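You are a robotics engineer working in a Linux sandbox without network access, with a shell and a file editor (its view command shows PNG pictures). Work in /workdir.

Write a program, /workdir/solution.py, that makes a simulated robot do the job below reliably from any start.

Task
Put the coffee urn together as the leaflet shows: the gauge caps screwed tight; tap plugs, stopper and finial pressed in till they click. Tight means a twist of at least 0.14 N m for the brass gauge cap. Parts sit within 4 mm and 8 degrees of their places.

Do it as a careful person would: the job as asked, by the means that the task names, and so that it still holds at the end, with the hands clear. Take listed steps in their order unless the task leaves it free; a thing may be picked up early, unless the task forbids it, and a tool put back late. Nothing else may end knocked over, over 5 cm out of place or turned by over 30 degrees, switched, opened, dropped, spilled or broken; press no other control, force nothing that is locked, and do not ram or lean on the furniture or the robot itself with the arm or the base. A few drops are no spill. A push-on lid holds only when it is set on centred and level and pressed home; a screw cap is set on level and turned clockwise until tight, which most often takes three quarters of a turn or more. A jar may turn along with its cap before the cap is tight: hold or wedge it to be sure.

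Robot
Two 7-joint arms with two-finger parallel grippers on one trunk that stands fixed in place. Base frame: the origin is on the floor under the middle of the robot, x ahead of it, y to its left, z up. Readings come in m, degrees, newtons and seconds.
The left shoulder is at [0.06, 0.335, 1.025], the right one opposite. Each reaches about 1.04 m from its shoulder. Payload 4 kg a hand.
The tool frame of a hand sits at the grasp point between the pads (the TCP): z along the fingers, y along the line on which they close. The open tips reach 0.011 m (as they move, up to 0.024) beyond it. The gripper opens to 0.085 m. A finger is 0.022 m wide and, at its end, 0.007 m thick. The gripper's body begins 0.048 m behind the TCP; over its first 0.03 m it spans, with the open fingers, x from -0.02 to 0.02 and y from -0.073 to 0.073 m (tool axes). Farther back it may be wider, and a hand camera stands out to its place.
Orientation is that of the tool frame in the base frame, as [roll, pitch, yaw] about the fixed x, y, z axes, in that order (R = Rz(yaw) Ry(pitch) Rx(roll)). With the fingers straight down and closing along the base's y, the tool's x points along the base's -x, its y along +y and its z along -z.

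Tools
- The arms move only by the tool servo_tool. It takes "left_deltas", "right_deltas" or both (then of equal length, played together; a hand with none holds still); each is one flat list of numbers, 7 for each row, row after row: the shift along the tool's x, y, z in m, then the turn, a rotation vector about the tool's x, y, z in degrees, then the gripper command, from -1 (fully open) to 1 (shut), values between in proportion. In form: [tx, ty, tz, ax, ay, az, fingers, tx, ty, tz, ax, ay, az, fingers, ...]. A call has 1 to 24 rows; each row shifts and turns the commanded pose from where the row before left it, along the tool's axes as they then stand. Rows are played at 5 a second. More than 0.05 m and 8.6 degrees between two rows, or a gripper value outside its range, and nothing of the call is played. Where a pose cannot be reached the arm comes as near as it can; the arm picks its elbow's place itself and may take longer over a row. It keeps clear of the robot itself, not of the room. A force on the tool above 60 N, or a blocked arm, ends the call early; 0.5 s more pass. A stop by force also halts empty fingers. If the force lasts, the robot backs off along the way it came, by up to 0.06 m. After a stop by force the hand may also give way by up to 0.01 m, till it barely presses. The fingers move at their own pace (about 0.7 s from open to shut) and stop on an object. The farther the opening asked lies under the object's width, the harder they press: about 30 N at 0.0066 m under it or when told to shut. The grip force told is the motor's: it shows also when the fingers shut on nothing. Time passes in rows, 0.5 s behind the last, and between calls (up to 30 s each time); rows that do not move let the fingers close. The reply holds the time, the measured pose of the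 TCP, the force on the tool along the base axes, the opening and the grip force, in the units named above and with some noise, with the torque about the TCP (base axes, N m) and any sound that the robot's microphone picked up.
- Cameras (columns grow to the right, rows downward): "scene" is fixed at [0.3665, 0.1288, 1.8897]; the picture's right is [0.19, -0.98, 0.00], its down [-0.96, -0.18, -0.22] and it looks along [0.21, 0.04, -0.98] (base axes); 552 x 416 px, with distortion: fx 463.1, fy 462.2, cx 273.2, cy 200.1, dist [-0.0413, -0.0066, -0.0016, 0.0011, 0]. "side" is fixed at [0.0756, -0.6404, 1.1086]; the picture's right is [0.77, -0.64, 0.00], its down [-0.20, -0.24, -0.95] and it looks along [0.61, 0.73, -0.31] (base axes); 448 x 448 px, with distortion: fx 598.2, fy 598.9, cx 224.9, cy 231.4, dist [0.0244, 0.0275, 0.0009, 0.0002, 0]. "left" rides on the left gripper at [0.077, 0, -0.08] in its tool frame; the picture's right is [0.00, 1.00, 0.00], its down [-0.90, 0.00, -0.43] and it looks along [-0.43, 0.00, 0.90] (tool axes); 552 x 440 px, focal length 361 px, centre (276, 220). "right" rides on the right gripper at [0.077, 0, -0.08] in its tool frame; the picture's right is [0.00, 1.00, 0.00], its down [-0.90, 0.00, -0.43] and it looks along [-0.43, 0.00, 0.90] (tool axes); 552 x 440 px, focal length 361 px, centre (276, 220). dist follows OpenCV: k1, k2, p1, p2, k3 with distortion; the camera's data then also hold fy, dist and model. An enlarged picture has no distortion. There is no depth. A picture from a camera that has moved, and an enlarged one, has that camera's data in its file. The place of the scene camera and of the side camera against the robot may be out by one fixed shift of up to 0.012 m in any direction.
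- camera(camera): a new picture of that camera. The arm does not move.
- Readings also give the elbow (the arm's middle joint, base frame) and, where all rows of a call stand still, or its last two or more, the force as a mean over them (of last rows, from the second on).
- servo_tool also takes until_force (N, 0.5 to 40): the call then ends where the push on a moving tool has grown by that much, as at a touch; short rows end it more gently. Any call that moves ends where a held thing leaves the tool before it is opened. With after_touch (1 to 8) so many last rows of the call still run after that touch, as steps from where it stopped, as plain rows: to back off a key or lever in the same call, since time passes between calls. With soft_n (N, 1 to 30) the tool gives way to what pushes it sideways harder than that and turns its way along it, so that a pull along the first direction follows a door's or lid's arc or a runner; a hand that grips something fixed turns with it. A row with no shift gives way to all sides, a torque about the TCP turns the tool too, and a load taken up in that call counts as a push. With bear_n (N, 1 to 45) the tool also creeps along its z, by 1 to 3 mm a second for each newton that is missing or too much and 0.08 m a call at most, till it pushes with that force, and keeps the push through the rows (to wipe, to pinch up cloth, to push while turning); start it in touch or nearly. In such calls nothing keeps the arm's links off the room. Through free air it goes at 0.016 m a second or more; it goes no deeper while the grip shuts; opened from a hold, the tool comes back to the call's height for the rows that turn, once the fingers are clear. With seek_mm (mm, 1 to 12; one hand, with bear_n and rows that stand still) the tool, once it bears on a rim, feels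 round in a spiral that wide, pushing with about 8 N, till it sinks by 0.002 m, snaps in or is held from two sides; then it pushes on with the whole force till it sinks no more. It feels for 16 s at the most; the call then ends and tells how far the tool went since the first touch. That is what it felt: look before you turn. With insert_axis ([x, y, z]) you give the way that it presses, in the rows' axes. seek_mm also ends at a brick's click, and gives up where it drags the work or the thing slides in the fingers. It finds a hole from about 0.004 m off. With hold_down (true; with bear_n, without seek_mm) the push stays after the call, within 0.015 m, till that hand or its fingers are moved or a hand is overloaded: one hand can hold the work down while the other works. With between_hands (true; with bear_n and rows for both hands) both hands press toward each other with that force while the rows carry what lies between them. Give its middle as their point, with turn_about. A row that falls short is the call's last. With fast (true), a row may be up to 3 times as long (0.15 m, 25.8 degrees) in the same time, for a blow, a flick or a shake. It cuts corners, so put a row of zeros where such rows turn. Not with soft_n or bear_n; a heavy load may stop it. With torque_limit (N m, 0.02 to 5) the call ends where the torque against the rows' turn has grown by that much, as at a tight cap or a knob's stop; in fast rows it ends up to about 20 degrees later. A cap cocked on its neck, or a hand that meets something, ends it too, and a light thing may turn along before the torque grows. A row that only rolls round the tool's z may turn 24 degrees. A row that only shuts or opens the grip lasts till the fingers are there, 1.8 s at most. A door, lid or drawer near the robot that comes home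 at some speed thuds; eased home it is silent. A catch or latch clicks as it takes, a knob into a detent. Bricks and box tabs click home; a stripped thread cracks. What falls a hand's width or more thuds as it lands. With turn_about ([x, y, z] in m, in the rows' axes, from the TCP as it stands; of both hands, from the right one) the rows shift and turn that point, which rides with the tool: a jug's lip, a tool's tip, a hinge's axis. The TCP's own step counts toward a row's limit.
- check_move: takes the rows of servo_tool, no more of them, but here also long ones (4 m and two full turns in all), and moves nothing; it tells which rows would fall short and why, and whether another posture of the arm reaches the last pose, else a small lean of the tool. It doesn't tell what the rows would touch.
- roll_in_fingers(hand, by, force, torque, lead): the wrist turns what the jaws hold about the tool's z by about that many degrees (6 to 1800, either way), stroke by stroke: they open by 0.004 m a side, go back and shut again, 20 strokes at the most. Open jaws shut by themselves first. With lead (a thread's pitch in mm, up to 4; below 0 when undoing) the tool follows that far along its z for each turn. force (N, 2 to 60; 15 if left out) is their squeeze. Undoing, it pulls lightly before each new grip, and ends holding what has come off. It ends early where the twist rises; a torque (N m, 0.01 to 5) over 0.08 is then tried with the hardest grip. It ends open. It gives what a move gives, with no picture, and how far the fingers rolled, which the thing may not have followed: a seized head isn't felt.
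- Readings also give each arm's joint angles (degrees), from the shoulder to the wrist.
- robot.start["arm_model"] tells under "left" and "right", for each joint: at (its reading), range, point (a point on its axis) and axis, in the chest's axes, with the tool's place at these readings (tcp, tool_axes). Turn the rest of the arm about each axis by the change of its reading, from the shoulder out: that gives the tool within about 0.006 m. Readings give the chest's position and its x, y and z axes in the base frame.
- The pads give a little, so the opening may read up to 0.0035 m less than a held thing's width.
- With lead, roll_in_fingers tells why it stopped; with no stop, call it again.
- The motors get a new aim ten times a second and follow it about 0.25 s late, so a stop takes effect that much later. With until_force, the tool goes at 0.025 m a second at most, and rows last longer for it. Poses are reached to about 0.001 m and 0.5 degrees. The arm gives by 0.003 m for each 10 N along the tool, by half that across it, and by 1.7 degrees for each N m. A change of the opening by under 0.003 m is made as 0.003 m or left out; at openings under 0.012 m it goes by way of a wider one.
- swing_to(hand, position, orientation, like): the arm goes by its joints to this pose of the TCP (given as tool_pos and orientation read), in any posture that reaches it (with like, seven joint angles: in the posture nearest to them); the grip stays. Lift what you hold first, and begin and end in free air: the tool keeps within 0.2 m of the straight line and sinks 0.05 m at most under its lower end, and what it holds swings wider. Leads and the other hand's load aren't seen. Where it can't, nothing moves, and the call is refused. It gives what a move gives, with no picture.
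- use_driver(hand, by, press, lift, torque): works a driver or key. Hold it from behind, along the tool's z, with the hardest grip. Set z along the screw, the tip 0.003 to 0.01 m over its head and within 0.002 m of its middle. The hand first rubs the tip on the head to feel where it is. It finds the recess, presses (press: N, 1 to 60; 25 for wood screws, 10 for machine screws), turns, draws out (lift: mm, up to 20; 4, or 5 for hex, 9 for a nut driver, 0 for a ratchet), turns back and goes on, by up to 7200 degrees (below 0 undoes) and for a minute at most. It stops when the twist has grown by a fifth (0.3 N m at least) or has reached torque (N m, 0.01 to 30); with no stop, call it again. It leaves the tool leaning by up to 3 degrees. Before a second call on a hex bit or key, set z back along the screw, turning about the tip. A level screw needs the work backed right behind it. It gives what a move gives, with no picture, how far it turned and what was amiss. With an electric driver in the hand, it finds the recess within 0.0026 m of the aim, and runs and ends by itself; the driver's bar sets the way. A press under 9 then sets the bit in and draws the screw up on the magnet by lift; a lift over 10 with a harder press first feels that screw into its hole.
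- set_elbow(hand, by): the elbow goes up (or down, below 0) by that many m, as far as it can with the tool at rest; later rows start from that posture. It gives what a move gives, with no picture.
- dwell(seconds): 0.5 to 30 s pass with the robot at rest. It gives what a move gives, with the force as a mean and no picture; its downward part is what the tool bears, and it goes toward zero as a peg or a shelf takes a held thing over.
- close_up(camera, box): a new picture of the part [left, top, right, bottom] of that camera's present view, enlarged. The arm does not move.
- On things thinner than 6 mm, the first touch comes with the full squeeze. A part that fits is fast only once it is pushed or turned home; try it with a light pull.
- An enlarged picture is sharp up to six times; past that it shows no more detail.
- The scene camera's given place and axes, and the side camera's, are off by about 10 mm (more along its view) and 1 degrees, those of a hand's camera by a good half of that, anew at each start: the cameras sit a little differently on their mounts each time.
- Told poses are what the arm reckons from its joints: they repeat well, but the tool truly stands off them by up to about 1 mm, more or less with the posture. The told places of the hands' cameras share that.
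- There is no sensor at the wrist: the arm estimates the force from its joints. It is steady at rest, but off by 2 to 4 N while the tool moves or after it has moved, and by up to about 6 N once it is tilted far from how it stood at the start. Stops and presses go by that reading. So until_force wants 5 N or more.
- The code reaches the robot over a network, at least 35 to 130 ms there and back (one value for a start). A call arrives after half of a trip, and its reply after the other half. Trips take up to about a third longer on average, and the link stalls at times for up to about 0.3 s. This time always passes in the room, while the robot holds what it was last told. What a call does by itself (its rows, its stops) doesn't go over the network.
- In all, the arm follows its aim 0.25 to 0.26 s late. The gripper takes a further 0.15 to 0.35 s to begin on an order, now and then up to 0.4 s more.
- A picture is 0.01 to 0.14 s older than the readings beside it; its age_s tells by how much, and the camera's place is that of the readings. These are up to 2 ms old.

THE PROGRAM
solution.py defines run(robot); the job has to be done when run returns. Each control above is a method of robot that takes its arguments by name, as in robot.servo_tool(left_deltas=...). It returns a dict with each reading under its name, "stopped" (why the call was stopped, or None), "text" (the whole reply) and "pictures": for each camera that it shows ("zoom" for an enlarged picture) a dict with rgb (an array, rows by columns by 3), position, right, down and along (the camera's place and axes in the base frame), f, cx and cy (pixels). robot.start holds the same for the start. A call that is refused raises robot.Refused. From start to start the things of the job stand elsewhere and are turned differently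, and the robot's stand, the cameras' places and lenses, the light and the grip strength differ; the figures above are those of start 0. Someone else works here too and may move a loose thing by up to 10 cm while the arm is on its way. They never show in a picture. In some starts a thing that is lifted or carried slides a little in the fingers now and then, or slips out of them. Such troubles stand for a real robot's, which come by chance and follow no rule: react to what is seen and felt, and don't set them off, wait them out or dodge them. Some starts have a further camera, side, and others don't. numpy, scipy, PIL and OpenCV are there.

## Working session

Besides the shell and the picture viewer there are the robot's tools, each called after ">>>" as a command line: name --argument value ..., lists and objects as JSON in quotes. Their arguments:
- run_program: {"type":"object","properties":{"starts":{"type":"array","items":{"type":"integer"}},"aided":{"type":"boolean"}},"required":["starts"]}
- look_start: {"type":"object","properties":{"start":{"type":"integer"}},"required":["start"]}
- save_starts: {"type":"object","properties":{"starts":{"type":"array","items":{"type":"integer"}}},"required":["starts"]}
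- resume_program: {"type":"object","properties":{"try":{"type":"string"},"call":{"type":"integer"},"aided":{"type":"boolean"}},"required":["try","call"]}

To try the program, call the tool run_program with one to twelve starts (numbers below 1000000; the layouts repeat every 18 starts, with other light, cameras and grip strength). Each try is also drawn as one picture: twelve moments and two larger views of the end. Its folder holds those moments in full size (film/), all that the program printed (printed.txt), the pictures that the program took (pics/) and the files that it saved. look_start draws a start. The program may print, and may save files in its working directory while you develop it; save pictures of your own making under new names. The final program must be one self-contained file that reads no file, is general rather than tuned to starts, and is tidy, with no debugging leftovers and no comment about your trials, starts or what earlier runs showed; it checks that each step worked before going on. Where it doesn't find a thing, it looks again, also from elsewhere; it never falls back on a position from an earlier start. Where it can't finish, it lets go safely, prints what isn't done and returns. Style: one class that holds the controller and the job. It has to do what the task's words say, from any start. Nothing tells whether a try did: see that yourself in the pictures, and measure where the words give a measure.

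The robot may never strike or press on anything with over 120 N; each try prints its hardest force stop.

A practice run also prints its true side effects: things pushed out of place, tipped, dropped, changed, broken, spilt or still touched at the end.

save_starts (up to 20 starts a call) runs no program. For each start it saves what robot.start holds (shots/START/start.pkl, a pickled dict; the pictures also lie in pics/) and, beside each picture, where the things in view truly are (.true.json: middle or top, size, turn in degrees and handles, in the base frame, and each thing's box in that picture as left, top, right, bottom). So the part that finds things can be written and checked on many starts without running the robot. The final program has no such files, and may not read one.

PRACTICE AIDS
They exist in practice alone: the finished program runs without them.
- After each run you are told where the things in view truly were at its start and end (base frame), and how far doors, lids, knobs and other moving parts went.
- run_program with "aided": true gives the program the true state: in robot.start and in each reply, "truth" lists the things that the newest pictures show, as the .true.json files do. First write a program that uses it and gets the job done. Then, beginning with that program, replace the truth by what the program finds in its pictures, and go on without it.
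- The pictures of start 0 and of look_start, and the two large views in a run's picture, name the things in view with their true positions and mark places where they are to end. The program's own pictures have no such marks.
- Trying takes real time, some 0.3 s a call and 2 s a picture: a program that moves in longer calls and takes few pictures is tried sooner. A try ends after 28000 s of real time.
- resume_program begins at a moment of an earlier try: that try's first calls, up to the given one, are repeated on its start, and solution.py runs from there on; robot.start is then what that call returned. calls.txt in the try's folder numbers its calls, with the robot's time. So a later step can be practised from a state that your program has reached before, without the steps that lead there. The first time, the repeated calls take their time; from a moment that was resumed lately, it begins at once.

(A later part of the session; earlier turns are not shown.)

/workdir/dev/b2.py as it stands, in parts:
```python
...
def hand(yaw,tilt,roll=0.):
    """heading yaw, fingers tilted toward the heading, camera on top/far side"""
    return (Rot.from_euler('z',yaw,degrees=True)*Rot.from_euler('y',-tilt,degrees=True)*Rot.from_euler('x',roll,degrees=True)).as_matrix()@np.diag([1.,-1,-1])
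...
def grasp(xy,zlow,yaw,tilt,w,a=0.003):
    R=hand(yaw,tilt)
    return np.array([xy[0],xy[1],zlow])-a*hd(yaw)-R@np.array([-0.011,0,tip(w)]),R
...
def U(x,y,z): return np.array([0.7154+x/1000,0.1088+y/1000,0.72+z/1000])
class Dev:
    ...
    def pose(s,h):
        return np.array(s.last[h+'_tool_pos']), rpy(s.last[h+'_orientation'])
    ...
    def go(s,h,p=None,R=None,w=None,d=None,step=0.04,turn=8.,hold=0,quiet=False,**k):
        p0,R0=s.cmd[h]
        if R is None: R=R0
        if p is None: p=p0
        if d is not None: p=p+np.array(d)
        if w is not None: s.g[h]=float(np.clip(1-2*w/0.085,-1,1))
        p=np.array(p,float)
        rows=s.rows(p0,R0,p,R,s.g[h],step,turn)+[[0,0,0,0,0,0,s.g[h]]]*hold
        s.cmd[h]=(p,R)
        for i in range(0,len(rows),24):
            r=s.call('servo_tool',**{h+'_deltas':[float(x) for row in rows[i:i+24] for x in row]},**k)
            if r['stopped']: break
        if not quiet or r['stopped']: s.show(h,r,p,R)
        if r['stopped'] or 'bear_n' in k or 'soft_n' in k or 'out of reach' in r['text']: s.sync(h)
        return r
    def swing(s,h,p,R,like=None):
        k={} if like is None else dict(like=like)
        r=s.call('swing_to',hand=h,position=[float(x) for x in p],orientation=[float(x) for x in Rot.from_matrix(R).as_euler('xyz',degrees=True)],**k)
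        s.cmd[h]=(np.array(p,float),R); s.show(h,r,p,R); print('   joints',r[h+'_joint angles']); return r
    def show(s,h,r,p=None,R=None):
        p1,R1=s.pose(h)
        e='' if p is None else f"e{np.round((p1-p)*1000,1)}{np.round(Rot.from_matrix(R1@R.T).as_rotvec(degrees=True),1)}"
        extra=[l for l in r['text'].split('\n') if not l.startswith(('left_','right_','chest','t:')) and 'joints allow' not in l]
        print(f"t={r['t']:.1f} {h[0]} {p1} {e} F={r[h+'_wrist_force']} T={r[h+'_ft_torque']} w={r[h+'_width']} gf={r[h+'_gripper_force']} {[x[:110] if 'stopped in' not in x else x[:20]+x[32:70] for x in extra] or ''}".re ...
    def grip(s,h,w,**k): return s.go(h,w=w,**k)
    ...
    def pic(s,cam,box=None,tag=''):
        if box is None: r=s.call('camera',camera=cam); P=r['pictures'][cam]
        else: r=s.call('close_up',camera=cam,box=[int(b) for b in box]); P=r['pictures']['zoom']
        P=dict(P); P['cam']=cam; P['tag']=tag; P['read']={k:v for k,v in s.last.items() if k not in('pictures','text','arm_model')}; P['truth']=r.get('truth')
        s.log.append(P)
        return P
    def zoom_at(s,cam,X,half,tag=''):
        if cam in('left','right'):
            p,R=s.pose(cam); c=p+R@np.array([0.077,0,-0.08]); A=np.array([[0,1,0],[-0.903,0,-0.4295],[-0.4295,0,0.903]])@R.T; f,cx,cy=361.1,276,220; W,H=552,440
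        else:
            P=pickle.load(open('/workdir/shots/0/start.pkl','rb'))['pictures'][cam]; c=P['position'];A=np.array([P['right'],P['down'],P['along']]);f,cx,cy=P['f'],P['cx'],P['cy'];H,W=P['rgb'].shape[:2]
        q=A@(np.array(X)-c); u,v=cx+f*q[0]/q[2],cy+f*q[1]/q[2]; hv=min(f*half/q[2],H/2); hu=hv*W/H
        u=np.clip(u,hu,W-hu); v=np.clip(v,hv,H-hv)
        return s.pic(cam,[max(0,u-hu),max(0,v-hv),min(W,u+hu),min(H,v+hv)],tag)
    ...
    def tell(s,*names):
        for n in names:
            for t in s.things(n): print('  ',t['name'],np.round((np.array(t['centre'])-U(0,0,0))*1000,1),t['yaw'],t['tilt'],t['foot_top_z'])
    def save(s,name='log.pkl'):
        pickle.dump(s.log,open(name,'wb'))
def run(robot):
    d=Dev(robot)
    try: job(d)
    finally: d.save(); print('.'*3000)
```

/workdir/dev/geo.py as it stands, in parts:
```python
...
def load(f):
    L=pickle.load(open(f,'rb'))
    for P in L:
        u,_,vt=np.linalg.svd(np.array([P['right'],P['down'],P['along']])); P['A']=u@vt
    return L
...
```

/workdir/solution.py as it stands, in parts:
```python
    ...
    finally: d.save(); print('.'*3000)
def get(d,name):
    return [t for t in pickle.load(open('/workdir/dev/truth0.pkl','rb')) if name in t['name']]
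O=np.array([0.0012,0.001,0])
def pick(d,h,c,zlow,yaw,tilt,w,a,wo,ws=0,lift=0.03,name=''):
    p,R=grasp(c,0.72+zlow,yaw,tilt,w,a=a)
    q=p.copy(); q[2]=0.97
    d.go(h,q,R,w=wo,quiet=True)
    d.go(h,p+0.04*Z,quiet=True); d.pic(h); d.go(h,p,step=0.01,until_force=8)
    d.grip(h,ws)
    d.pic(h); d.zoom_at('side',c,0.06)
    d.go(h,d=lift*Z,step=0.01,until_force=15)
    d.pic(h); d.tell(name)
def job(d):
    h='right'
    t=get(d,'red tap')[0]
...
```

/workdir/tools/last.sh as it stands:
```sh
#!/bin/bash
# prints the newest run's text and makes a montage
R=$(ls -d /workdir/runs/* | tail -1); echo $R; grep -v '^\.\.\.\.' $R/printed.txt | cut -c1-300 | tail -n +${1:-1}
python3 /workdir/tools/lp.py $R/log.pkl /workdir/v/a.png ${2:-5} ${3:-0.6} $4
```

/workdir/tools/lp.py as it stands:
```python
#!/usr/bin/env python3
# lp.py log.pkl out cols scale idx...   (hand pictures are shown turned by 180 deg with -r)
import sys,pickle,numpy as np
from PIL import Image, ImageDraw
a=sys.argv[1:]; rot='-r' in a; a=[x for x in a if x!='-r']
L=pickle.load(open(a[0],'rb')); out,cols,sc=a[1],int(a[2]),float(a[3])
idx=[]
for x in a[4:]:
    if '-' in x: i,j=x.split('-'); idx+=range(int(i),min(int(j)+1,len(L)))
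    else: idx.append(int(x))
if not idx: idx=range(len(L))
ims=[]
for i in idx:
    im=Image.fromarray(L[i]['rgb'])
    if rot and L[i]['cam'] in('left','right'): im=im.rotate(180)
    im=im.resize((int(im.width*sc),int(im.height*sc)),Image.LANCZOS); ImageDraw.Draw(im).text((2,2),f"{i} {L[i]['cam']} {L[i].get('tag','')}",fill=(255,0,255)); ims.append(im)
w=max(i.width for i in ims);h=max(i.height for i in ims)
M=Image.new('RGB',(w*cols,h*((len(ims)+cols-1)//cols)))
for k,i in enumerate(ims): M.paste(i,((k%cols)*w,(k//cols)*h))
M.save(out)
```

>>> resume_program --try "009_start0" --call 105 --aided true

```text
start 0: the program ran to its end; ended at 186 s after 63 calls; force stops 0; side effects: none; picture: runs/010_start0/film.png
truly, at the start (base frame, m): inner coffee pot middle [0.769, 0.288, 0.78], turned -90.0 degrees; brass filter basket middle [0.785, 0.478, 0.75], turned -98.0 degrees; water spreader middle [0.597, 0.505, 0.733], turned -81.0 degrees; domed urn lid middle [0.835, -0.137, 0.765], turned -102.0 degrees; urn drip tray middle [0.545, 0.327, 0.73], turned -81.0 degrees; black drip grid middle [0.65, 0.311, 0.734], turned -90.0 degrees; gauge glass middle [0.648, -0.075, 0.777], turned -95.0 degrees; orange gauge seal middle [0.552, -0.048, 0.724], turned -111.0 degrees; gauge glass middle [0.645, -0.122, 0.777], turned -95.0 degrees; orange gauge seal middle [0.546, -0.117, 0.724], turned -94.0 degrees; brass finial middle [0.718, -0.119, 0.738], turned -112.0 degrees; brass gauge cap middle [0.536, -0.157, 0.734], turned -94.0 degrees; blue tap plug middle [0.641, -0.172, 0.748], turned -95.0 degrees; brass gauge cap middle [0.52, -0.212, 0.734], turned -87.0 degrees; red tap plug middle [0.636, -0.228, 0.748], turned -95.0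 degrees; black filler stopper middle [0.549, -0.276, 0.734], turned -121.0 degrees
truly, at the end (base frame, m): inner coffee pot middle [0.769, 0.288, 0.78], turned -90.0 degrees; brass filter basket middle [0.785, 0.478, 0.75], turned -98.0 degrees; water spreader middle [0.597, 0.505, 0.733], turned -81.0 degrees; domed urn lid middle [0.835, -0.137, 0.765], turned -102.0 degrees; urn drip tray middle [0.566, 0.109, 0.734], turned -90.0 degrees; black drip grid middle [0.567, 0.108, 0.742], turned -90.0 degrees; gauge glass middle [0.623, 0.15, 0.875], turned -96.0 degrees; orange gauge seal middle [0.552, -0.048, 0.724], turned -111.0 degrees; gauge glass middle [0.624, 0.069, 0.875], turned -94.0 degrees; orange gauge seal middle [0.546, -0.117, 0.724], turned -94.0 degrees; brass finial middle [0.718, -0.119, 0.738], turned -112.0 degrees; brass gauge cap middle [0.536, -0.157, 0.734], turned -94.0 degrees; blue tap plug middle [0.567, 0.15, 0.831], turned -90.0 degrees; brass gauge cap middle [0.52, -0.212, 0.734], turned -87.0 degrees; red tap plug middle [0.567, 0.07, 0.831], turned -90.0 degrees; black filler stopper middle [0.549, -0.276, 0.734], turned -121.0 degrees
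................................................................................................................................................................................................................................................................................................................................................................................................................................................................................................................................................................................................................................................................................................................................................................................................................................................................................................................................................................................................................................................................................................................................................................................................................................................................................................................................................................................................................................................................................................................................................................................................................................................................................................................................................................................................................................................................................................................................................................................................................................................................................................................................................................................................................................................................................................................................................................................................................................................................................................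...................................................................................................
```

```bash
cd /workdir; tools/last.sh 1 7 0.43
```

```text
/workdir/runs/010_start0
t=126.5 r [ 0.6245 -0.2266  0.7734] e[-0.   0.4 -1.7][ 0.1 -0.   0.1] F=[-1.3,2.4,3.3] T=[-0.31,0.37,-0.29] w=0.0428 gf=0.0 
t=128.2 r [ 0.6243 -0.2267  0.7734] e[-0.2  0.3 -1.7][0.1 0.1 0.1] F=[-1.4,2.4,3.5] T=[-0.3,0.36,-0.29] w=0.036 gf=30.1 
t=130.3 r [ 0.6241 -0.2268  0.8032] e[-0.4  0.2 -1.9][0.1 0.1 0.1] F=[-1.7,2.4,2.3] T=[-0.24,0.16,-0.31] w=0.036 gf=30.1 
   red tap plug [ -78.4 -336.8   58. ] -95.0 0 [0.757, 0.799]
t=131.9 r [ 0.624  -0.2272  0.9439] e[-0.5 -0.2 -1.2][0.1 0.1 0.1] F=[-1.0,2.2,4.1] T=[-0.28,0.42,-0.38] w=0.036 gf=30.2 
t=134.2 r [0.5547 0.0706 0.8921] e[-0.4  0.8 -1. ][-0.1  0.1  0. ] F=[-1.2,2.6,2.8] T=[-0.2,0.15,-0.34] w=0.036 gf=30.2 
t=135.1 r [0.5547 0.0703 0.8789] e[-0.4  0.5 -1.2][-0.1  0.1 -0. ] F=[-0.4,2.7,2.4] T=[-0.39,0.24,-0.28] w=0.036 gf=30.1 
t=138.2 r [0.5546 0.0701 0.856 ] e[-0.5  0.3 27.9][ 0.1 -0.3 -0.2] F=[-1.1,2.0,3.2] T=[-0.19,0.23,-0.37] w=0.036 gf=29.5 ['heard: snap','stopped in row 12 (rthe force on the tool changed by as mu']
   red tap plug [-148.4  -38.8  111. ] -90.0 1 [0.81, 0.852]
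t=139.5 r [0.5547 0.0702 0.8561] e[0.1 0.1 0.1][-0.1  0.5 -0.1] F=[-1.2,2.1,2.6] T=[-0.19,0.31,-0.34] w=0.05 gf=0.1 
t=140.5 r [0.5347 0.0694 0.8954] e[ 0.1 -0.7 -0.6][0.1 0.5 0.2] F=[-1.3,3.4,2.5] T=[-0.47,0.27,-0.44] w=0.05 gf=0.1 
t=141.8 r [0.5152 0.0707 0.9757] e[ 0.6  0.6 -0.3][0.1 0.5 0.2] F=[-0.4,0.6,2.0] T=[-0.08,0.21,-0.22] w=0.05 gf=0.2 
t=147.2 r [ 0.6426 -0.075   0.8441] e[ 1.   0.  -1.1][0.1 0.4 0.2] F=[-0.6,1.1,2.5] T=[-0.2,0.31,-0.13] w=0.0299 gf=0.1 
t=148.5 r [ 0.6425 -0.075   0.844 ] e[ 0.9  0.  -1.2][0.1 0.4 0.2] F=[-0.3,1.0,2.5] T=[-0.18,0.35,-0.11] w=0.0119 gf=30.0 
t=150.5 r [ 0.6429 -0.0747  0.8741] e[ 1.3  0.3 -1.1][0.2 0.4 0.2] F=[-0.5,1.6,1.8] T=[-0.28,0.2,-0.31] w=0.0119 gf=29.6 
   gauge glass [ -66.4 -183.8   88. ] -95.0 0 [0.755, 0.86]
   gauge glass [ -70.4 -230.8   57. ] -95.0 0 [0.725, 0.83]
t=152.5 r [ 0.6437 -0.0751  1.0542] e[ 2.1 -0.1 -1. ][0.1 0.4 0.2] F=[-0.7,0.9,0.9] T=[-0.1,0.11,-0.23] w=0.0119 gf=29.8 
t=154.3 r [0.6189 0.1493 1.0446] e[ 2.7 -0.5 -0.6][-0.   0.3 -0. ] F=[0.4,1.6,2.7] T=[-0.25,0.34,-0.33] w=0.0119 gf=29.2 
   gauge glass [-91.4  40.2 257. ] -95.0 0 [0.925, 1.03]
   gauge glass [ -70.4 -230.8   57. ] -95.0 0 [0.725, 0.83]
t=156.8 r [0.6171 0.1497 1.0134] e[ 0.9 -0.1 -1.8][0.1 0.4 0.2] F=[0.0,1.9,2.0] T=[-0.22,0.37,-0.21] w=0.0119 gf=30.0 
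   gauge glass [-92.4  41.2 227. ] -95.0 0 [0.894, 0.999]
   gauge glass [ -70.4 -230.8   57. ] -95.0 0 [0.725, 0.83]
t=161.2 r [0.6166 0.1495 0.9421] e[ 0.4 -0.3 -2.1][0.1 0.4 0.2] F=[-1.1,1.9,1.9] T=[-0.37,0.06,-0.15] w=0.0119 gf=29.9 
   gauge glass [-92.4  40.2 156. ] -95.0 0 [0.823, 0.928]
   gauge glass [ -70.4 -230.8   57. ] -95.0 0 [0.725, 0.83]
t=162.8 r [0.6165 0.1496 0.9425] e[ 0.3 -0.2 -1.7][0.1 0.4 0.2] F=[-1.2,1.9,2.1] T=[-0.35,0.05,-0.14] w=0.0303 gf=0.0 
t=163.8 r [0.6055 0.15   0.9827] e[-0.7  0.2 -1.5][0.1 0.5 0.2] F=[-1.2,1.3,2.3] T=[-0.1,0.05,-0.15] w=0.0303 gf=0.1 
   gauge glass [-92.4  41.2 155. ] -96.0 0 [0.823, 0.928]
   gauge glass [ -70.4 -230.8   57. ] -95.0 0 [0.725, 0.83]
t=169.8 r [ 0.6387 -0.1218  0.844 ] e[ 0.1  0.2 -1.2][0.1 0.4 0.2] F=[-0.4,1.2,2.1] T=[-0.13,0.25,-0.2] w=0.0303 gf=0.1 
t=171.0 r [ 0.6387 -0.1218  0.844 ] e[ 0.1  0.2 -1.2][0.1 0.4 0.2] F=[-0.3,1.2,2.1] T=[-0.13,0.26,-0.19] w=0.0119 gf=29.5 
t=173.1 r [ 0.6385 -0.1218  0.8737] e[-0.1  0.2 -1.5][0.1 0.4 0.2] F=[-1.5,1.6,1.7] T=[-0.16,-0.08,-0.2] w=0.0119 gf=30.1 
   gauge glass [-92.4  41.2 155. ] -96.0 0 [0.823, 0.928]
   gauge glass [ -70.4 -230.8   87. ] -95.0 0 [0.755, 0.86]
t=174.8 r [ 0.6397 -0.1219  1.0529] e[ 1.1  0.1 -2.3][0.1 0.5 0.2] F=[-0.9,2.7,1.4] T=[-0.33,0.13,-0.37] w=0.0119 gf=30.0 
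t=176.4 r [0.6174 0.07   1.0428] e[ 1.2  0.2 -2.4][-0.1  0.4  0. ] F=[-0.8,1.3,2.0] T=[-0.24,0.03,-0.22] w=0.0119 gf=29.8 
   gauge glass [-92.4  41.2 155. ] -96.0 0 [0.823, 0.928]
   gauge glass [-92.4 -38.8 257. ] -95.0 0 [0.924, 1.029]
t=178.9 r [0.6164 0.0706 1.013 ] e[ 0.2  0.8 -2.2][0.1 0.4 0.2] F=[-1.6,1.8,1.8] T=[-0.21,-0.02,-0.21] w=0.0119 gf=29.9 
   gauge glass [-92.4  41.2 155. ] -96.0 0 [0.823, 0.928]
   gauge glass [-92.4 -38.8 227. ] -95.0 0 [0.894, 0.999]
t=183.4 r [0.616  0.0697 0.9424] e[-0.2 -0.1 -1.8][0.2 0.2 0.2] F=[1.4,2.7,3.0] T=[-0.46,0.0,-0.29] w=0.0119 gf=28.9 
   gauge glass [-92.4  41.2 155. ] -96.0 0 [0.823, 0.928]
   gauge glass [-92.4 -38.8 156. ] -95.0 0 [0.824, 0.929]
t=185.1 r [0.6153 0.0703 0.9418] e[-0.9  0.5 -2.4][-0.   0.4  0.1] F=[-1.4,1.8,2.0] T=[-0.39,0.14,-0.26] w=0.0303 gf=0.0 
t=186.2 r [0.6055 0.0705 0.9819] e[-0.7  0.7 -2.3][-0.   0.4  0.2] F=[-1.1,2.0,1.7] T=[-0.28,-0.02,-0.25] w=0.0303 gf=0.1 
   gauge glass [-92.4  41.2 155. ] -96.0 0 [0.823, 0.928]
   gauge glass [-91.4 -39.8 155. ] -94.0 0 [0.823, 0.928]
```

View /workdir/v/a.png

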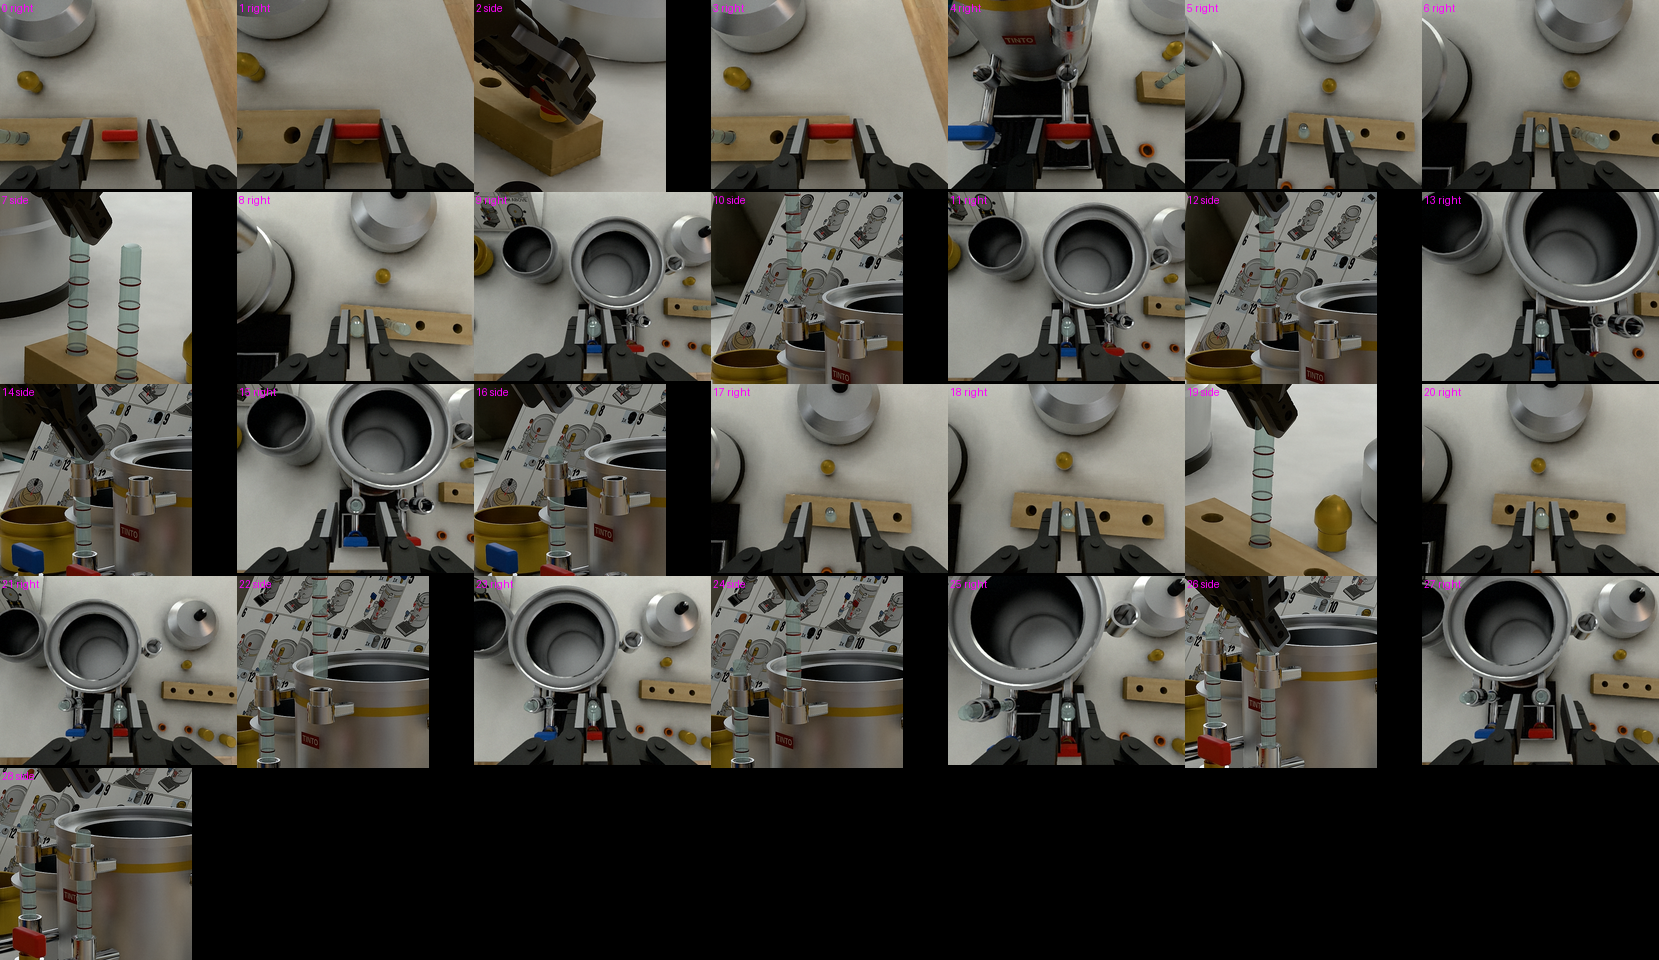

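```bash
cd /workdir; python3 - <<'EOF'
s=open('dev/b2.py').read()
s=s.replace("""    d=Dev(robot)
    try: job(d)
    finally: d.save(); print('.'*3000)""","""    import contextlib
    d=Dev(robot)
    with open('out.txt','w') as f, contextlib.redirect_stdout(f):
        try: job(d)
        finally: d.save()""")
s=s.replace("""        if r['stopped'] or 'bear_n' in k""","""        if r['stopped'] and "on the row's line" in r['text'] and np.linalg.norm(p-p0)>1e-4:
            u=(s.pose(h)[0]-p0)@(p-p0)/((p-p0)@(p-p0)); s.cmd[h]=(p0+u*(p-p0),R)
        elif r['stopped'] or 'bear_n' in k""")
s=s.replace("""        if not quiet or r['stopped']: s.show(h,r,p,R)""","""        if not quiet or r['stopped'] or 'reach' in r['text']: s.show(h,r,p,R)""")
s+='''
def get(d,name):
    return [t for t in pickle.load(open('/workdir/dev/truth0.pkl','rb')) if name in t['name']]
O=np.array([0.0012,0.001,0])
def pick(d,h,c,zlow,yaw,tilt,w,a,wo,ws=0,lift=0.03,name='',top=0.97):
    p,R=grasp(c,0.72+zlow,yaw,tilt,w,a=a)
    q=p.copy(); q[2]=top
    d.go(h,q,R,w=wo,quiet=True)
    d.go(h,p+0.04*Z,quiet=True); d.pic(h); d.go(h,p,step=0.01,until_force=8)
    d.grip(h,ws)
    d.zoom_at(h,c,0.03); d.zoom_at('side',c,0.06)
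    d.go(h,d=lift*Z,step=0.01,until_force=15)
    d.pic(h); d.tell(name)
'''
open('dev/b2.py','w').write(s)
EOF
sed -i 's/printed.txt/out.txt/' tools/last.sh
cat > dev/m4.py <<'EOF'
def job(d):
    h='right'
    d.swing(h,[0.58,-0.05,1.03],hand(30,25))
    for t,y,ws in zip(get(d,'seal'),(40,-40),(0.017,0)):
        pick(d,h,t['centre'],0.0015,30,20,0.019,0.004,0.032,ws=ws,name='seal')
        q,R=grasp(U(-94,y,0)+O,0.72+0.208+0.0015,30,20,0.019,a=0.004)
        d.go(h,d=0.22*Z); d.go(h,q+0.02*Z,R); d.go(h,q+0.004*Z,R); d.zoom_at(h,U(-94,y,210),0.03); d.tell('seal'); d.zoom_at('side',U(-94,y,205),0.04)
        r=d.go(h,q-0.018*Z,R,step=0.004,until_force=7); d.pic(h); d.tell('seal'); d.zoom_at('side',U(-94,y,205),0.04)
        d.grip(h,0.032); d.go(h,d=[0,0,0.04]); d.zoom_at(h,U(-94,y,205),0.03); d.tell('seal'); d.zoom_at('side',U(-94,y,205),0.04)
    for t,y in zip(get(d,'cap')[:1],(40,-40)):
        pick(d,h,t['centre'],0.014,70,0,0.028,0.011,0.042,name='cap')
        q,R=grasp(U(-94,y,0)+O,0.72+0.208+0.014,0,0,0.028,a=0.011)
        d.go(h,d=0.22*Z); d.go(h,q+0.02*Z,R); d.go(h,q+0.004*Z,R); d.pic(h); d.tell('cap'); d.zoom_at('side',U(-94,y,205),0.04)
        r=d.go(h,q-0.03*Z,R,step=0.004,until_force=7); d.pic(h); d.tell('cap','seal'); d.zoom_at('side',U(-94,y,205),0.04)
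        print(d.last['text'])
EOF
cat dev/b2.py dev/m4.py > solution.py; tail -1 runs/010_start0/calls.txt
```

```text
168 186.4 s close_up
```

>>> resume_program --try "010_start0" --call 168 --aided true

```text
start 0: the program ran to its end; ended at 249 s after 60 calls; force stops 0; side effects: urn cap0 is still touched; picture: runs/011_start0/film.png
truly, at the start (base frame, m): inner coffee pot middle [0.769, 0.288, 0.78], turned -90.0 degrees; brass filter basket middle [0.785, 0.478, 0.75], turned -98.0 degrees; water spreader middle [0.597, 0.505, 0.733], turned -81.0 degrees; domed urn lid middle [0.835, -0.137, 0.765], turned -102.0 degrees; urn drip tray middle [0.545, 0.327, 0.73], turned -81.0 degrees; black drip grid middle [0.65, 0.311, 0.734], turned -90.0 degrees; gauge glass middle [0.648, -0.075, 0.777], turned -95.0 degrees; orange gauge seal middle [0.552, -0.048, 0.724], turned -111.0 degrees; gauge glass middle [0.645, -0.122, 0.777], turned -95.0 degrees; orange gauge seal middle [0.546, -0.117, 0.724], turned -94.0 degrees; brass finial middle [0.718, -0.119, 0.738], turned -112.0 degrees; brass gauge cap middle [0.536, -0.157, 0.734], turned -94.0 degrees; blue tap plug middle [0.641, -0.172, 0.748], turned -95.0 degrees; brass gauge cap middle [0.52, -0.212, 0.734], turned -87.0 degrees; red tap plug middle [0.636, -0.228, 0.748], turned -95.0 degrees; black filler stopper middle [0.549, -0.276, 0.734], turned -121.0 degrees
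truly, at the end (base frame, m): inner coffee pot middle [0.769, 0.288, 0.78], turned -90.0 degrees; brass filter basket middle [0.785, 0.478, 0.75], turned -98.0 degrees; water spreader middle [0.597, 0.505, 0.733], turned -81.0 degrees; domed urn lid middle [0.835, -0.137, 0.765], turned -102.0 degrees; urn drip tray middle [0.566, 0.109, 0.734], turned -90.0 degrees; black drip grid middle [0.567, 0.108, 0.742], turned -90.0 degrees; gauge glass middle [0.623, 0.15, 0.875], turned -96.0 degrees; orange gauge seal middle [0.622, 0.15, 0.919], turned -106.0 degrees; gauge glass middle [0.624, 0.069, 0.875], turned -94.0 degrees; orange gauge seal middle [0.621, 0.073, 0.927], turned -107.0 degrees; brass finial middle [0.718, -0.119, 0.738], turned -112.0 degrees; brass gauge cap middle [0.604, 0.094, 0.958], turned -152.0 degrees; blue tap plug middle [0.567, 0.15, 0.831], turned -90.0 degrees; brass gauge cap middle [0.52, -0.212, 0.734], turned -87.0 degrees; red tap plug middle [0.567, 0.07, 0.831], turned -90.0 degrees; black filler stopper middle [0.549, -0.276, 0.734], turned -121.0 degrees
```

```bash
cd /workdir; tools/last.sh 1 7 0.43
```

```text
/workdir/runs/011_start0
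t=189.7 r [ 0.5805 -0.0502  1.0298] e[ 0.5 -0.2 -0.2][-0.2 -0.1  0.1] F=[0.9,1.2,1.0] T=[-0.18,0.13,-0.12] w=0.0303 gf=0.0 
   joints [6.4, 26.4, -32.7, 85.3, 20.8, 48.2, -13.8]
t=194.7 r [ 0.5505 -0.0488  0.7481] e[0.2 0.2 0.1][-0. -0. -0.] F=[-0.5,0.4,1.5] T=[-0.07,0.03,-0.07] w=0.0303 gf=0.1 
t=195.9 r [ 0.5504 -0.0488  0.7481] e[0.1 0.2 0.1][-0. -0. -0.] F=[-0.6,0.5,1.4] T=[-0.08,0.0,-0.08] w=0.0173 gf=1.6 
t=198.0 r [ 0.5511 -0.0488  0.7785] e[0.8 0.2 0.5][-0.1 -0.  -0. ] F=[-0.4,1.3,0.0] T=[-0.18,-0.01,-0.01] w=0.0173 gf=0.9 
   orange gauge seal [-162.4 -156.8   35. ] -109.0 0 [0.75, 0.759]
   orange gauge seal [-169.4 -225.8    4. ] -94.0 0 [0.72, 0.729]
t=199.9 r [ 0.5503 -0.0485  0.9988] e[-0.   0.5  0.8][-0.1 -0.  -0. ] F=[0.3,-0.4,0.9] T=[0.07,0.19,0.09] w=0.0173 gf=1.7 
t=201.9 r [0.6202 0.1492 0.9753] e[-0.7  0.4 -0.7][-0.1  0.  -0. ] F=[0.2,-0.5,0.7] T=[0.04,0.04,0.06] w=0.0173 gf=1.6 
t=202.9 r [0.6213 0.1493 0.9601] e[0.4 0.5 0.1][-0.1 -0.  -0.1] F=[-0.4,-0.6,0.9] T=[0.07,0.0,0.01] w=0.0173 gf=1.5 
   orange gauge seal [-92.4  41.2 216. ] -109.0 0 [0.932, 0.941]
   orange gauge seal [-169.4 -225.8    4. ] -94.0 0 [0.72, 0.729]
t=205.1 r [0.6208 0.1491 0.9393] e[-0.1  0.3  1.3][ 0.  0. -0.] F=[-0.5,-0.8,3.3] T=[-0.02,0.03,0.06] w=0.018 gf=3.2 
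   orange gauge seal [-92.4  41.2 204. ] -105.0 4 [0.919, 0.929]
   orange gauge seal [-169.4 -225.8    4. ] -94.0 0 [0.72, 0.729]
t=206.6 r [0.6209 0.1489 0.9382] e[-0.   0.1  0.2][-0.1 -0.  -0. ] F=[-0.1,-0.7,1.2] T=[0.04,0.05,0.06] w=0.032 gf=0.0 
t=207.6 r [0.6202 0.1494 0.9778] e[-0.7  0.6 -0.2][-0.1  0.1 -0. ] F=[0.1,0.0,0.8] T=[0.01,0.09,-0.07] w=0.032 gf=0.0 
   orange gauge seal [-93.4  41.2 199. ] -106.0 0 [0.915, 0.924]
   orange gauge seal [-169.4 -225.8    4. ] -94.0 0 [0.72, 0.729]
t=215.6 r [ 0.544  -0.1169  0.7482] e[-0.3  1.1  0.2][-0.   0.1 -0. ] F=[0.5,0.4,0.6] T=[-0.04,0.15,0.09] w=0.032 gf=0.0 
t=217.0 r [ 0.5442 -0.1174  0.7487] e[-0.1  0.6  0.7][-0. -0. -0.] F=[0.2,0.0,0.9] T=[-0.03,0.11,0.05] w=0.0095 gf=29.6 
t=219.1 r [ 0.5448 -0.1174  0.7785] e[0.5 0.6 0.5][-0.1 -0.  -0. ] F=[-0.4,0.7,0.6] T=[-0.04,-0.07,-0.08] w=0.0095 gf=29.5 
   orange gauge seal [-93.4  41.2 199. ] -106.0 0 [0.915, 0.924]
   orange gauge seal [-169.4 -225.8   34. ] -95.0 0 [0.75, 0.759]
t=221.2 r [ 0.5437 -0.1175  0.9991] e[-0.6  0.5  1.1][-0.  -0.  -0.1] F=[-1.4,-0.1,0.6] T=[0.0,-0.22,0.06] w=0.0095 gf=30.0 
t=223.1 r [0.621  0.0703 0.9762] e[0.1 1.5 0.2][-0.1 -0.  -0. ] F=[0.0,-0.2,1.7] T=[-0.01,0.09,-0.01] w=0.0095 gf=29.9 
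t=224.1 r [0.6209 0.0698 0.961 ] e[-0.  1.  1.][-0. -0. -0.] F=[-0.5,0.4,0.8] T=[-0.08,0.07,0.11] w=0.0095 gf=30.0 
   orange gauge seal [-93.4  41.2 199. ] -106.0 0 [0.915, 0.924]
   orange gauge seal [-93.4 -38.8 216. ] -95.0 0 [0.932, 0.941]
t=225.8 r [0.6205 0.0704 0.9569] e[-0.4  1.6 18.9][ 0.1 -0.3  0.1] F=[0.0,0.2,1.5] T=[-0.01,0.02,0.09] w=0.0095 gf=29.8 ['stopped in row 4 (rihe force on the tool changed by as muc']
   orange gauge seal [-93.4  41.2 199. ] -106.0 0 [0.915, 0.924]
   orange gauge seal [-93.4 -37.8 212. ] -95.0 0 [0.928, 0.937]
t=227.5 r [0.6206 0.0693 0.9568] e[-0.3  0.5 -0.1][-0.   0.2  0. ] F=[-0.3,0.5,0.7] T=[-0.02,-0.01,0.12] w=0.0316 gf=0.2 
t=228.6 r [0.6205 0.0694 0.9966] e[-0.4  0.6 -0.3][0.  0.1 0. ] F=[-0.8,0.1,-0.5] T=[0.06,-0.22,-0.1] w=0.0316 gf=0.0 
   orange gauge seal [-93.4  41.2 199. ] -106.0 0 [0.915, 0.924]
   orange gauge seal [-94.4 -35.8 207. ] -107.0 50 [0.914, 0.94]
t=235.0 r [ 0.5357 -0.1564  0.7571] e[-0.3  0.6 -0.7][ 0.  0. -0.] F=[0.8,-0.1,-0.2] T=[0.02,0.2,-0.05] w=0.0415 gf=0.0 
t=236.7 r [ 0.536  -0.1566  0.7571] e[ 0.   0.4 -0.7][ 0.  0. -0.] F=[0.8,-0.4,-0.2] T=[0.03,0.15,-0.07] w=0.0272 gf=30.0 
t=238.8 r [ 0.5363 -0.1567  0.7876] e[ 0.3  0.3 -0.2][ 0.1 -0.  -0.1] F=[-0.2,-0.4,-1.2] T=[0.03,-0.01,0.01] w=0.0272 gf=29.5 
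   brass gauge cap [-179.4 -265.8   44. ] -95.0 0 [0.75, 0.778]
   brass gauge cap [-195.4 -320.8   14. ] -87.0 0 [0.72, 0.748]
t=241.5 r [ 0.5359 -0.1571  1.0068] e[-0.1 -0.1 -1. ][ 0.1 -0.  -0. ] F=[0.0,-1.3,-0.3] T=[0.27,-0.06,-0.06] w=0.0272 gf=30.0 
t=245.1 r [0.6034 0.0843 0.9901] e[-19.2 -65.5   4.3][ 0.1 -0.3 15. ] F=[-0.3,-1.3,-1.0] T=[0.23,0.0,-0.07] w=0.0272 gf=29.6 ['right hand out of reach,approached as far as the arm can: row 8 (row 8: joint 4 at its end (1 is at the shoul']
t=246.1 r [0.6029 0.0861 0.9886] e[-19.7 -63.7  18.8][ 0.1 -0.3 14.5] F=[-0.2,-1.4,-0.9] T=[0.28,0.06,-0.02] w=0.0272 gf=29.6 ['right hand out of reach,approached as far as the arm can: row 1 (row 1: joint 4 at its end (1 is at the shoul']
   brass gauge cap [-112.4  -22.8  246. ] -150.0 0 [0.951, 0.98]
   brass gauge cap [-195.4 -320.8   14. ] -87.0 0 [0.72, 0.748]
t=249.1 r [0.6039 0.0936 0.9814] e[-18.7 -56.2  45.6][ 0.5 -0.7 12.3] F=[-0.5,-1.0,0.1] T=[0.11,0.01,-0.07] w=0.0272 gf=29.9 ['right hand out of reach,approached as far as the arm can: row 4 (row 4: joint 4 at its end (1 is at the shoul']
   brass gauge cap [-111.4  -14.8  238. ] -152.0 1 [0.944, 0.972]
   brass gauge cap [-195.4 -320.8   14. ] -87.0 0 [0.72, 0.748]
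   orange gauge seal [-93.4  41.2 199. ] -106.0 0 [0.915, 0.924]
   orange gauge seal [-94.4 -35.8 207. ] -107.0 50 [0.914, 0.94]
t: 249.1
left_tool_pos: [0.4205, 0.3995, 1.0014]
left_orientation: [180.0, -25.0, 0.0]
left_wrist_force: [-0.1, 2.0, -1.1]
left_ft_torque: [-0.46, -0.15, -0.33]
left_width: 0.0201
left_gripper_force: 0.1
left_joint angles: [-96.4, 28.6, -106.1, 123.7, -136.4, -45.6, 148.3]
left_elbow: [0.025, 0.5231, 1.3969]
right_tool_pos: [0.6039, 0.0936, 0.9814]
right_orientation: [-179.6, -0.7, 12.3]
right_wrist_force: [-0.5, -1.0, 0.1]
right_ft_torque: [0.11, 0.01, -0.07]
right_width: 0.0272
right_gripper_force: 29.9
right_joint angles: [37.5, 68.5, -26.9, 2.0, 26.5, 108.9, -26.1]
right_elbow: [0.3728, -0.097, 1.182]
right hand out of reach, approached as far as the arm can: row 4 (row 4: joint 4 at its end (1 is at the shoulder); short by 0.005 m and 1.0 degrees)
right joints allow a turn about the tool's z of: [140.0, -200.0]
chest position: [-0.0001, -0.0001, 1.0248]
chest axes: [[1.0, 0.0, 0.0], [0.0, 1.0, 0.0], [0.0, 0.0, 1.0]]
```

View /workdir/v/a.png

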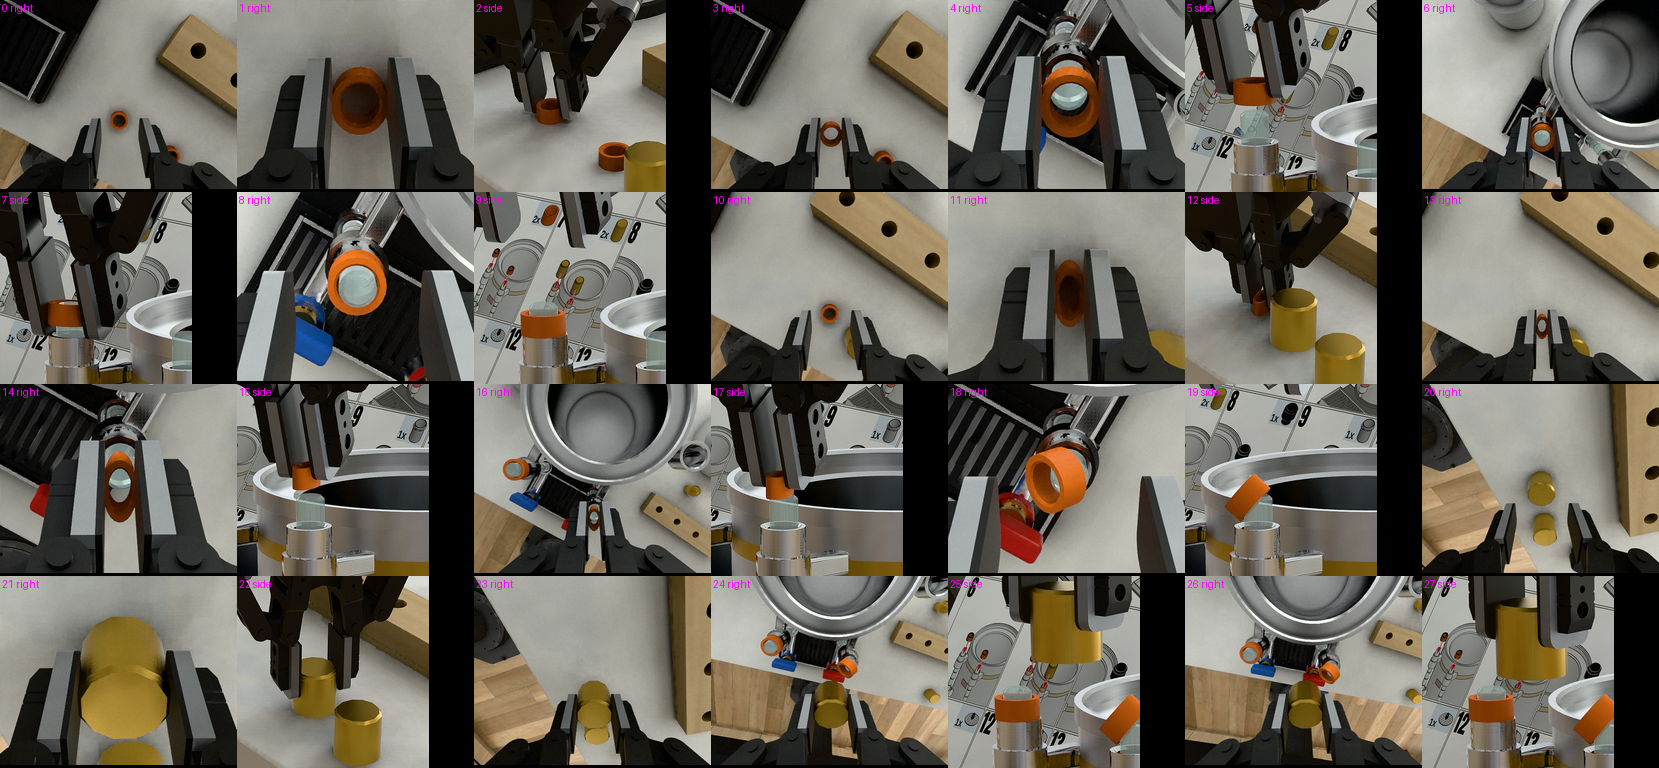

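```bash
cd /workdir; cat > dev/m4.py <<'EOF'
def job(d):
    h='right'
    d.swing(h,[0.58,-0.05,1.03],hand(30,25))
    for t,y,ws in zip(get(d,'seal'),(40,-40),(0.018,0.0176)):
        pick(d,h,t['centre'],0.0015,30,20,0.019,0.004,0.032,ws=ws,name='seal')
        q,R=grasp(U(-94,y,0)+O,0.72+0.208+0.0015,30,20,0.019,a=0.004)
        d.go(h,d=0.22*Z,quiet=True); d.go(h,q+0.02*Z,R,quiet=True); d.go(h,q+0.004*Z,R); d.zoom_at(h,U(-94,y,210),0.03); d.tell('seal')
        r=d.go(h,q-0.012*Z,R,step=0.004,until_force=7); d.pic(h); d.tell('seal'); d.zoom_at('side',U(-94,y,205),0.04)
        d.grip(h,0.032); d.go(h,d=[0,0,0.04]); d.zoom_at(h,U(-94,y,205),0.03); d.tell('seal')
    for t,y in zip(get(d,'cap'),(40,-40)):
        pick(d,h,t['centre'],0.012,60,25,0.028,0.004,0.040,name='cap')
        q,R=grasp(U(-94,y,0)+O,0.72+0.208+0.012,20,25,0.028,a=0.004)
        d.go(h,d=0.22*Z,quiet=True); d.go(h,q+0.02*Z,R,quiet=True); d.go(h,q+0.004*Z,R); d.pic(h); d.tell('cap'); d.zoom_at('side',U(-94,y,205),0.04)
        r=d.go(h,q-0.03*Z,R,step=0.004,until_force=7); d.pic(h); d.tell('cap','seal'); d.zoom_at('side',U(-94,y,205),0.04)
        d.grip(h,0.04); d.go(h,d=[0,0,0.04]); d.zoom_at(h,U(-94,y,205),0.03); d.tell('cap')
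    d.go(h,[0.5,-0.3,1.05],hand(0,20))
EOF
cat dev/b2.py dev/m4.py > solution.py
```

```text
(no output)
```

>>> resume_program --try "010_start0" --call 168 --aided true

```text
start 0: the program ran to its end; ended at 271 s after 80 calls; force stops 0; side effects: none; picture: runs/012_start0/film.png
truly, at the start (base frame, m): inner coffee pot middle [0.769, 0.288, 0.78], turned -90.0 degrees; brass filter basket middle [0.785, 0.478, 0.75], turned -98.0 degrees; water spreader middle [0.597, 0.505, 0.733], turned -81.0 degrees; domed urn lid middle [0.835, -0.137, 0.765], turned -102.0 degrees; urn drip tray middle [0.545, 0.327, 0.73], turned -81.0 degrees; black drip grid middle [0.65, 0.311, 0.734], turned -90.0 degrees; gauge glass middle [0.648, -0.075, 0.777], turned -95.0 degrees; orange gauge seal middle [0.552, -0.048, 0.724], turned -111.0 degrees; gauge glass middle [0.645, -0.122, 0.777], turned -95.0 degrees; orange gauge seal middle [0.546, -0.117, 0.724], turned -94.0 degrees; brass finial middle [0.718, -0.119, 0.738], turned -112.0 degrees; brass gauge cap middle [0.536, -0.157, 0.734], turned -94.0 degrees; blue tap plug middle [0.641, -0.172, 0.748], turned -95.0 degrees; brass gauge cap middle [0.52, -0.212, 0.734], turned -87.0 degrees; red tap plug middle [0.636, -0.228, 0.748], turned -95.0 degrees; black filler stopper middle [0.549, -0.276, 0.734], turned -121.0 degrees
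truly, at the end (base frame, m): inner coffee pot middle [0.769, 0.288, 0.78], turned -90.0 degrees; brass filter basket middle [0.785, 0.478, 0.75], turned -98.0 degrees; water spreader middle [0.597, 0.505, 0.733], turned -81.0 degrees; domed urn lid middle [0.835, -0.137, 0.765], turned -102.0 degrees; urn drip tray middle [0.566, 0.109, 0.734], turned -90.0 degrees; black drip grid middle [0.567, 0.108, 0.742], turned -90.0 degrees; gauge glass middle [0.623, 0.15, 0.875], turned -96.0 degrees; orange gauge seal middle [0.623, 0.15, 0.919], turned -110.0 degrees; gauge glass middle [0.624, 0.07, 0.875], turned -94.0 degrees; orange gauge seal middle [0.623, 0.07, 0.919], turned -97.0 degrees; brass finial middle [0.718, -0.119, 0.738], turned -112.0 degrees; brass gauge cap middle [0.623, 0.15, 0.924], turned -134.0 degrees; blue tap plug middle [0.567, 0.15, 0.831], turned -90.0 degrees; brass gauge cap middle [0.623, 0.07, 0.924], turned -126.0 degrees; red tap plug middle [0.567, 0.07, 0.831], turned -90.0 degrees; black filler stopper middle [0.549, -0.276, 0.734], turned -121.0 degrees
```

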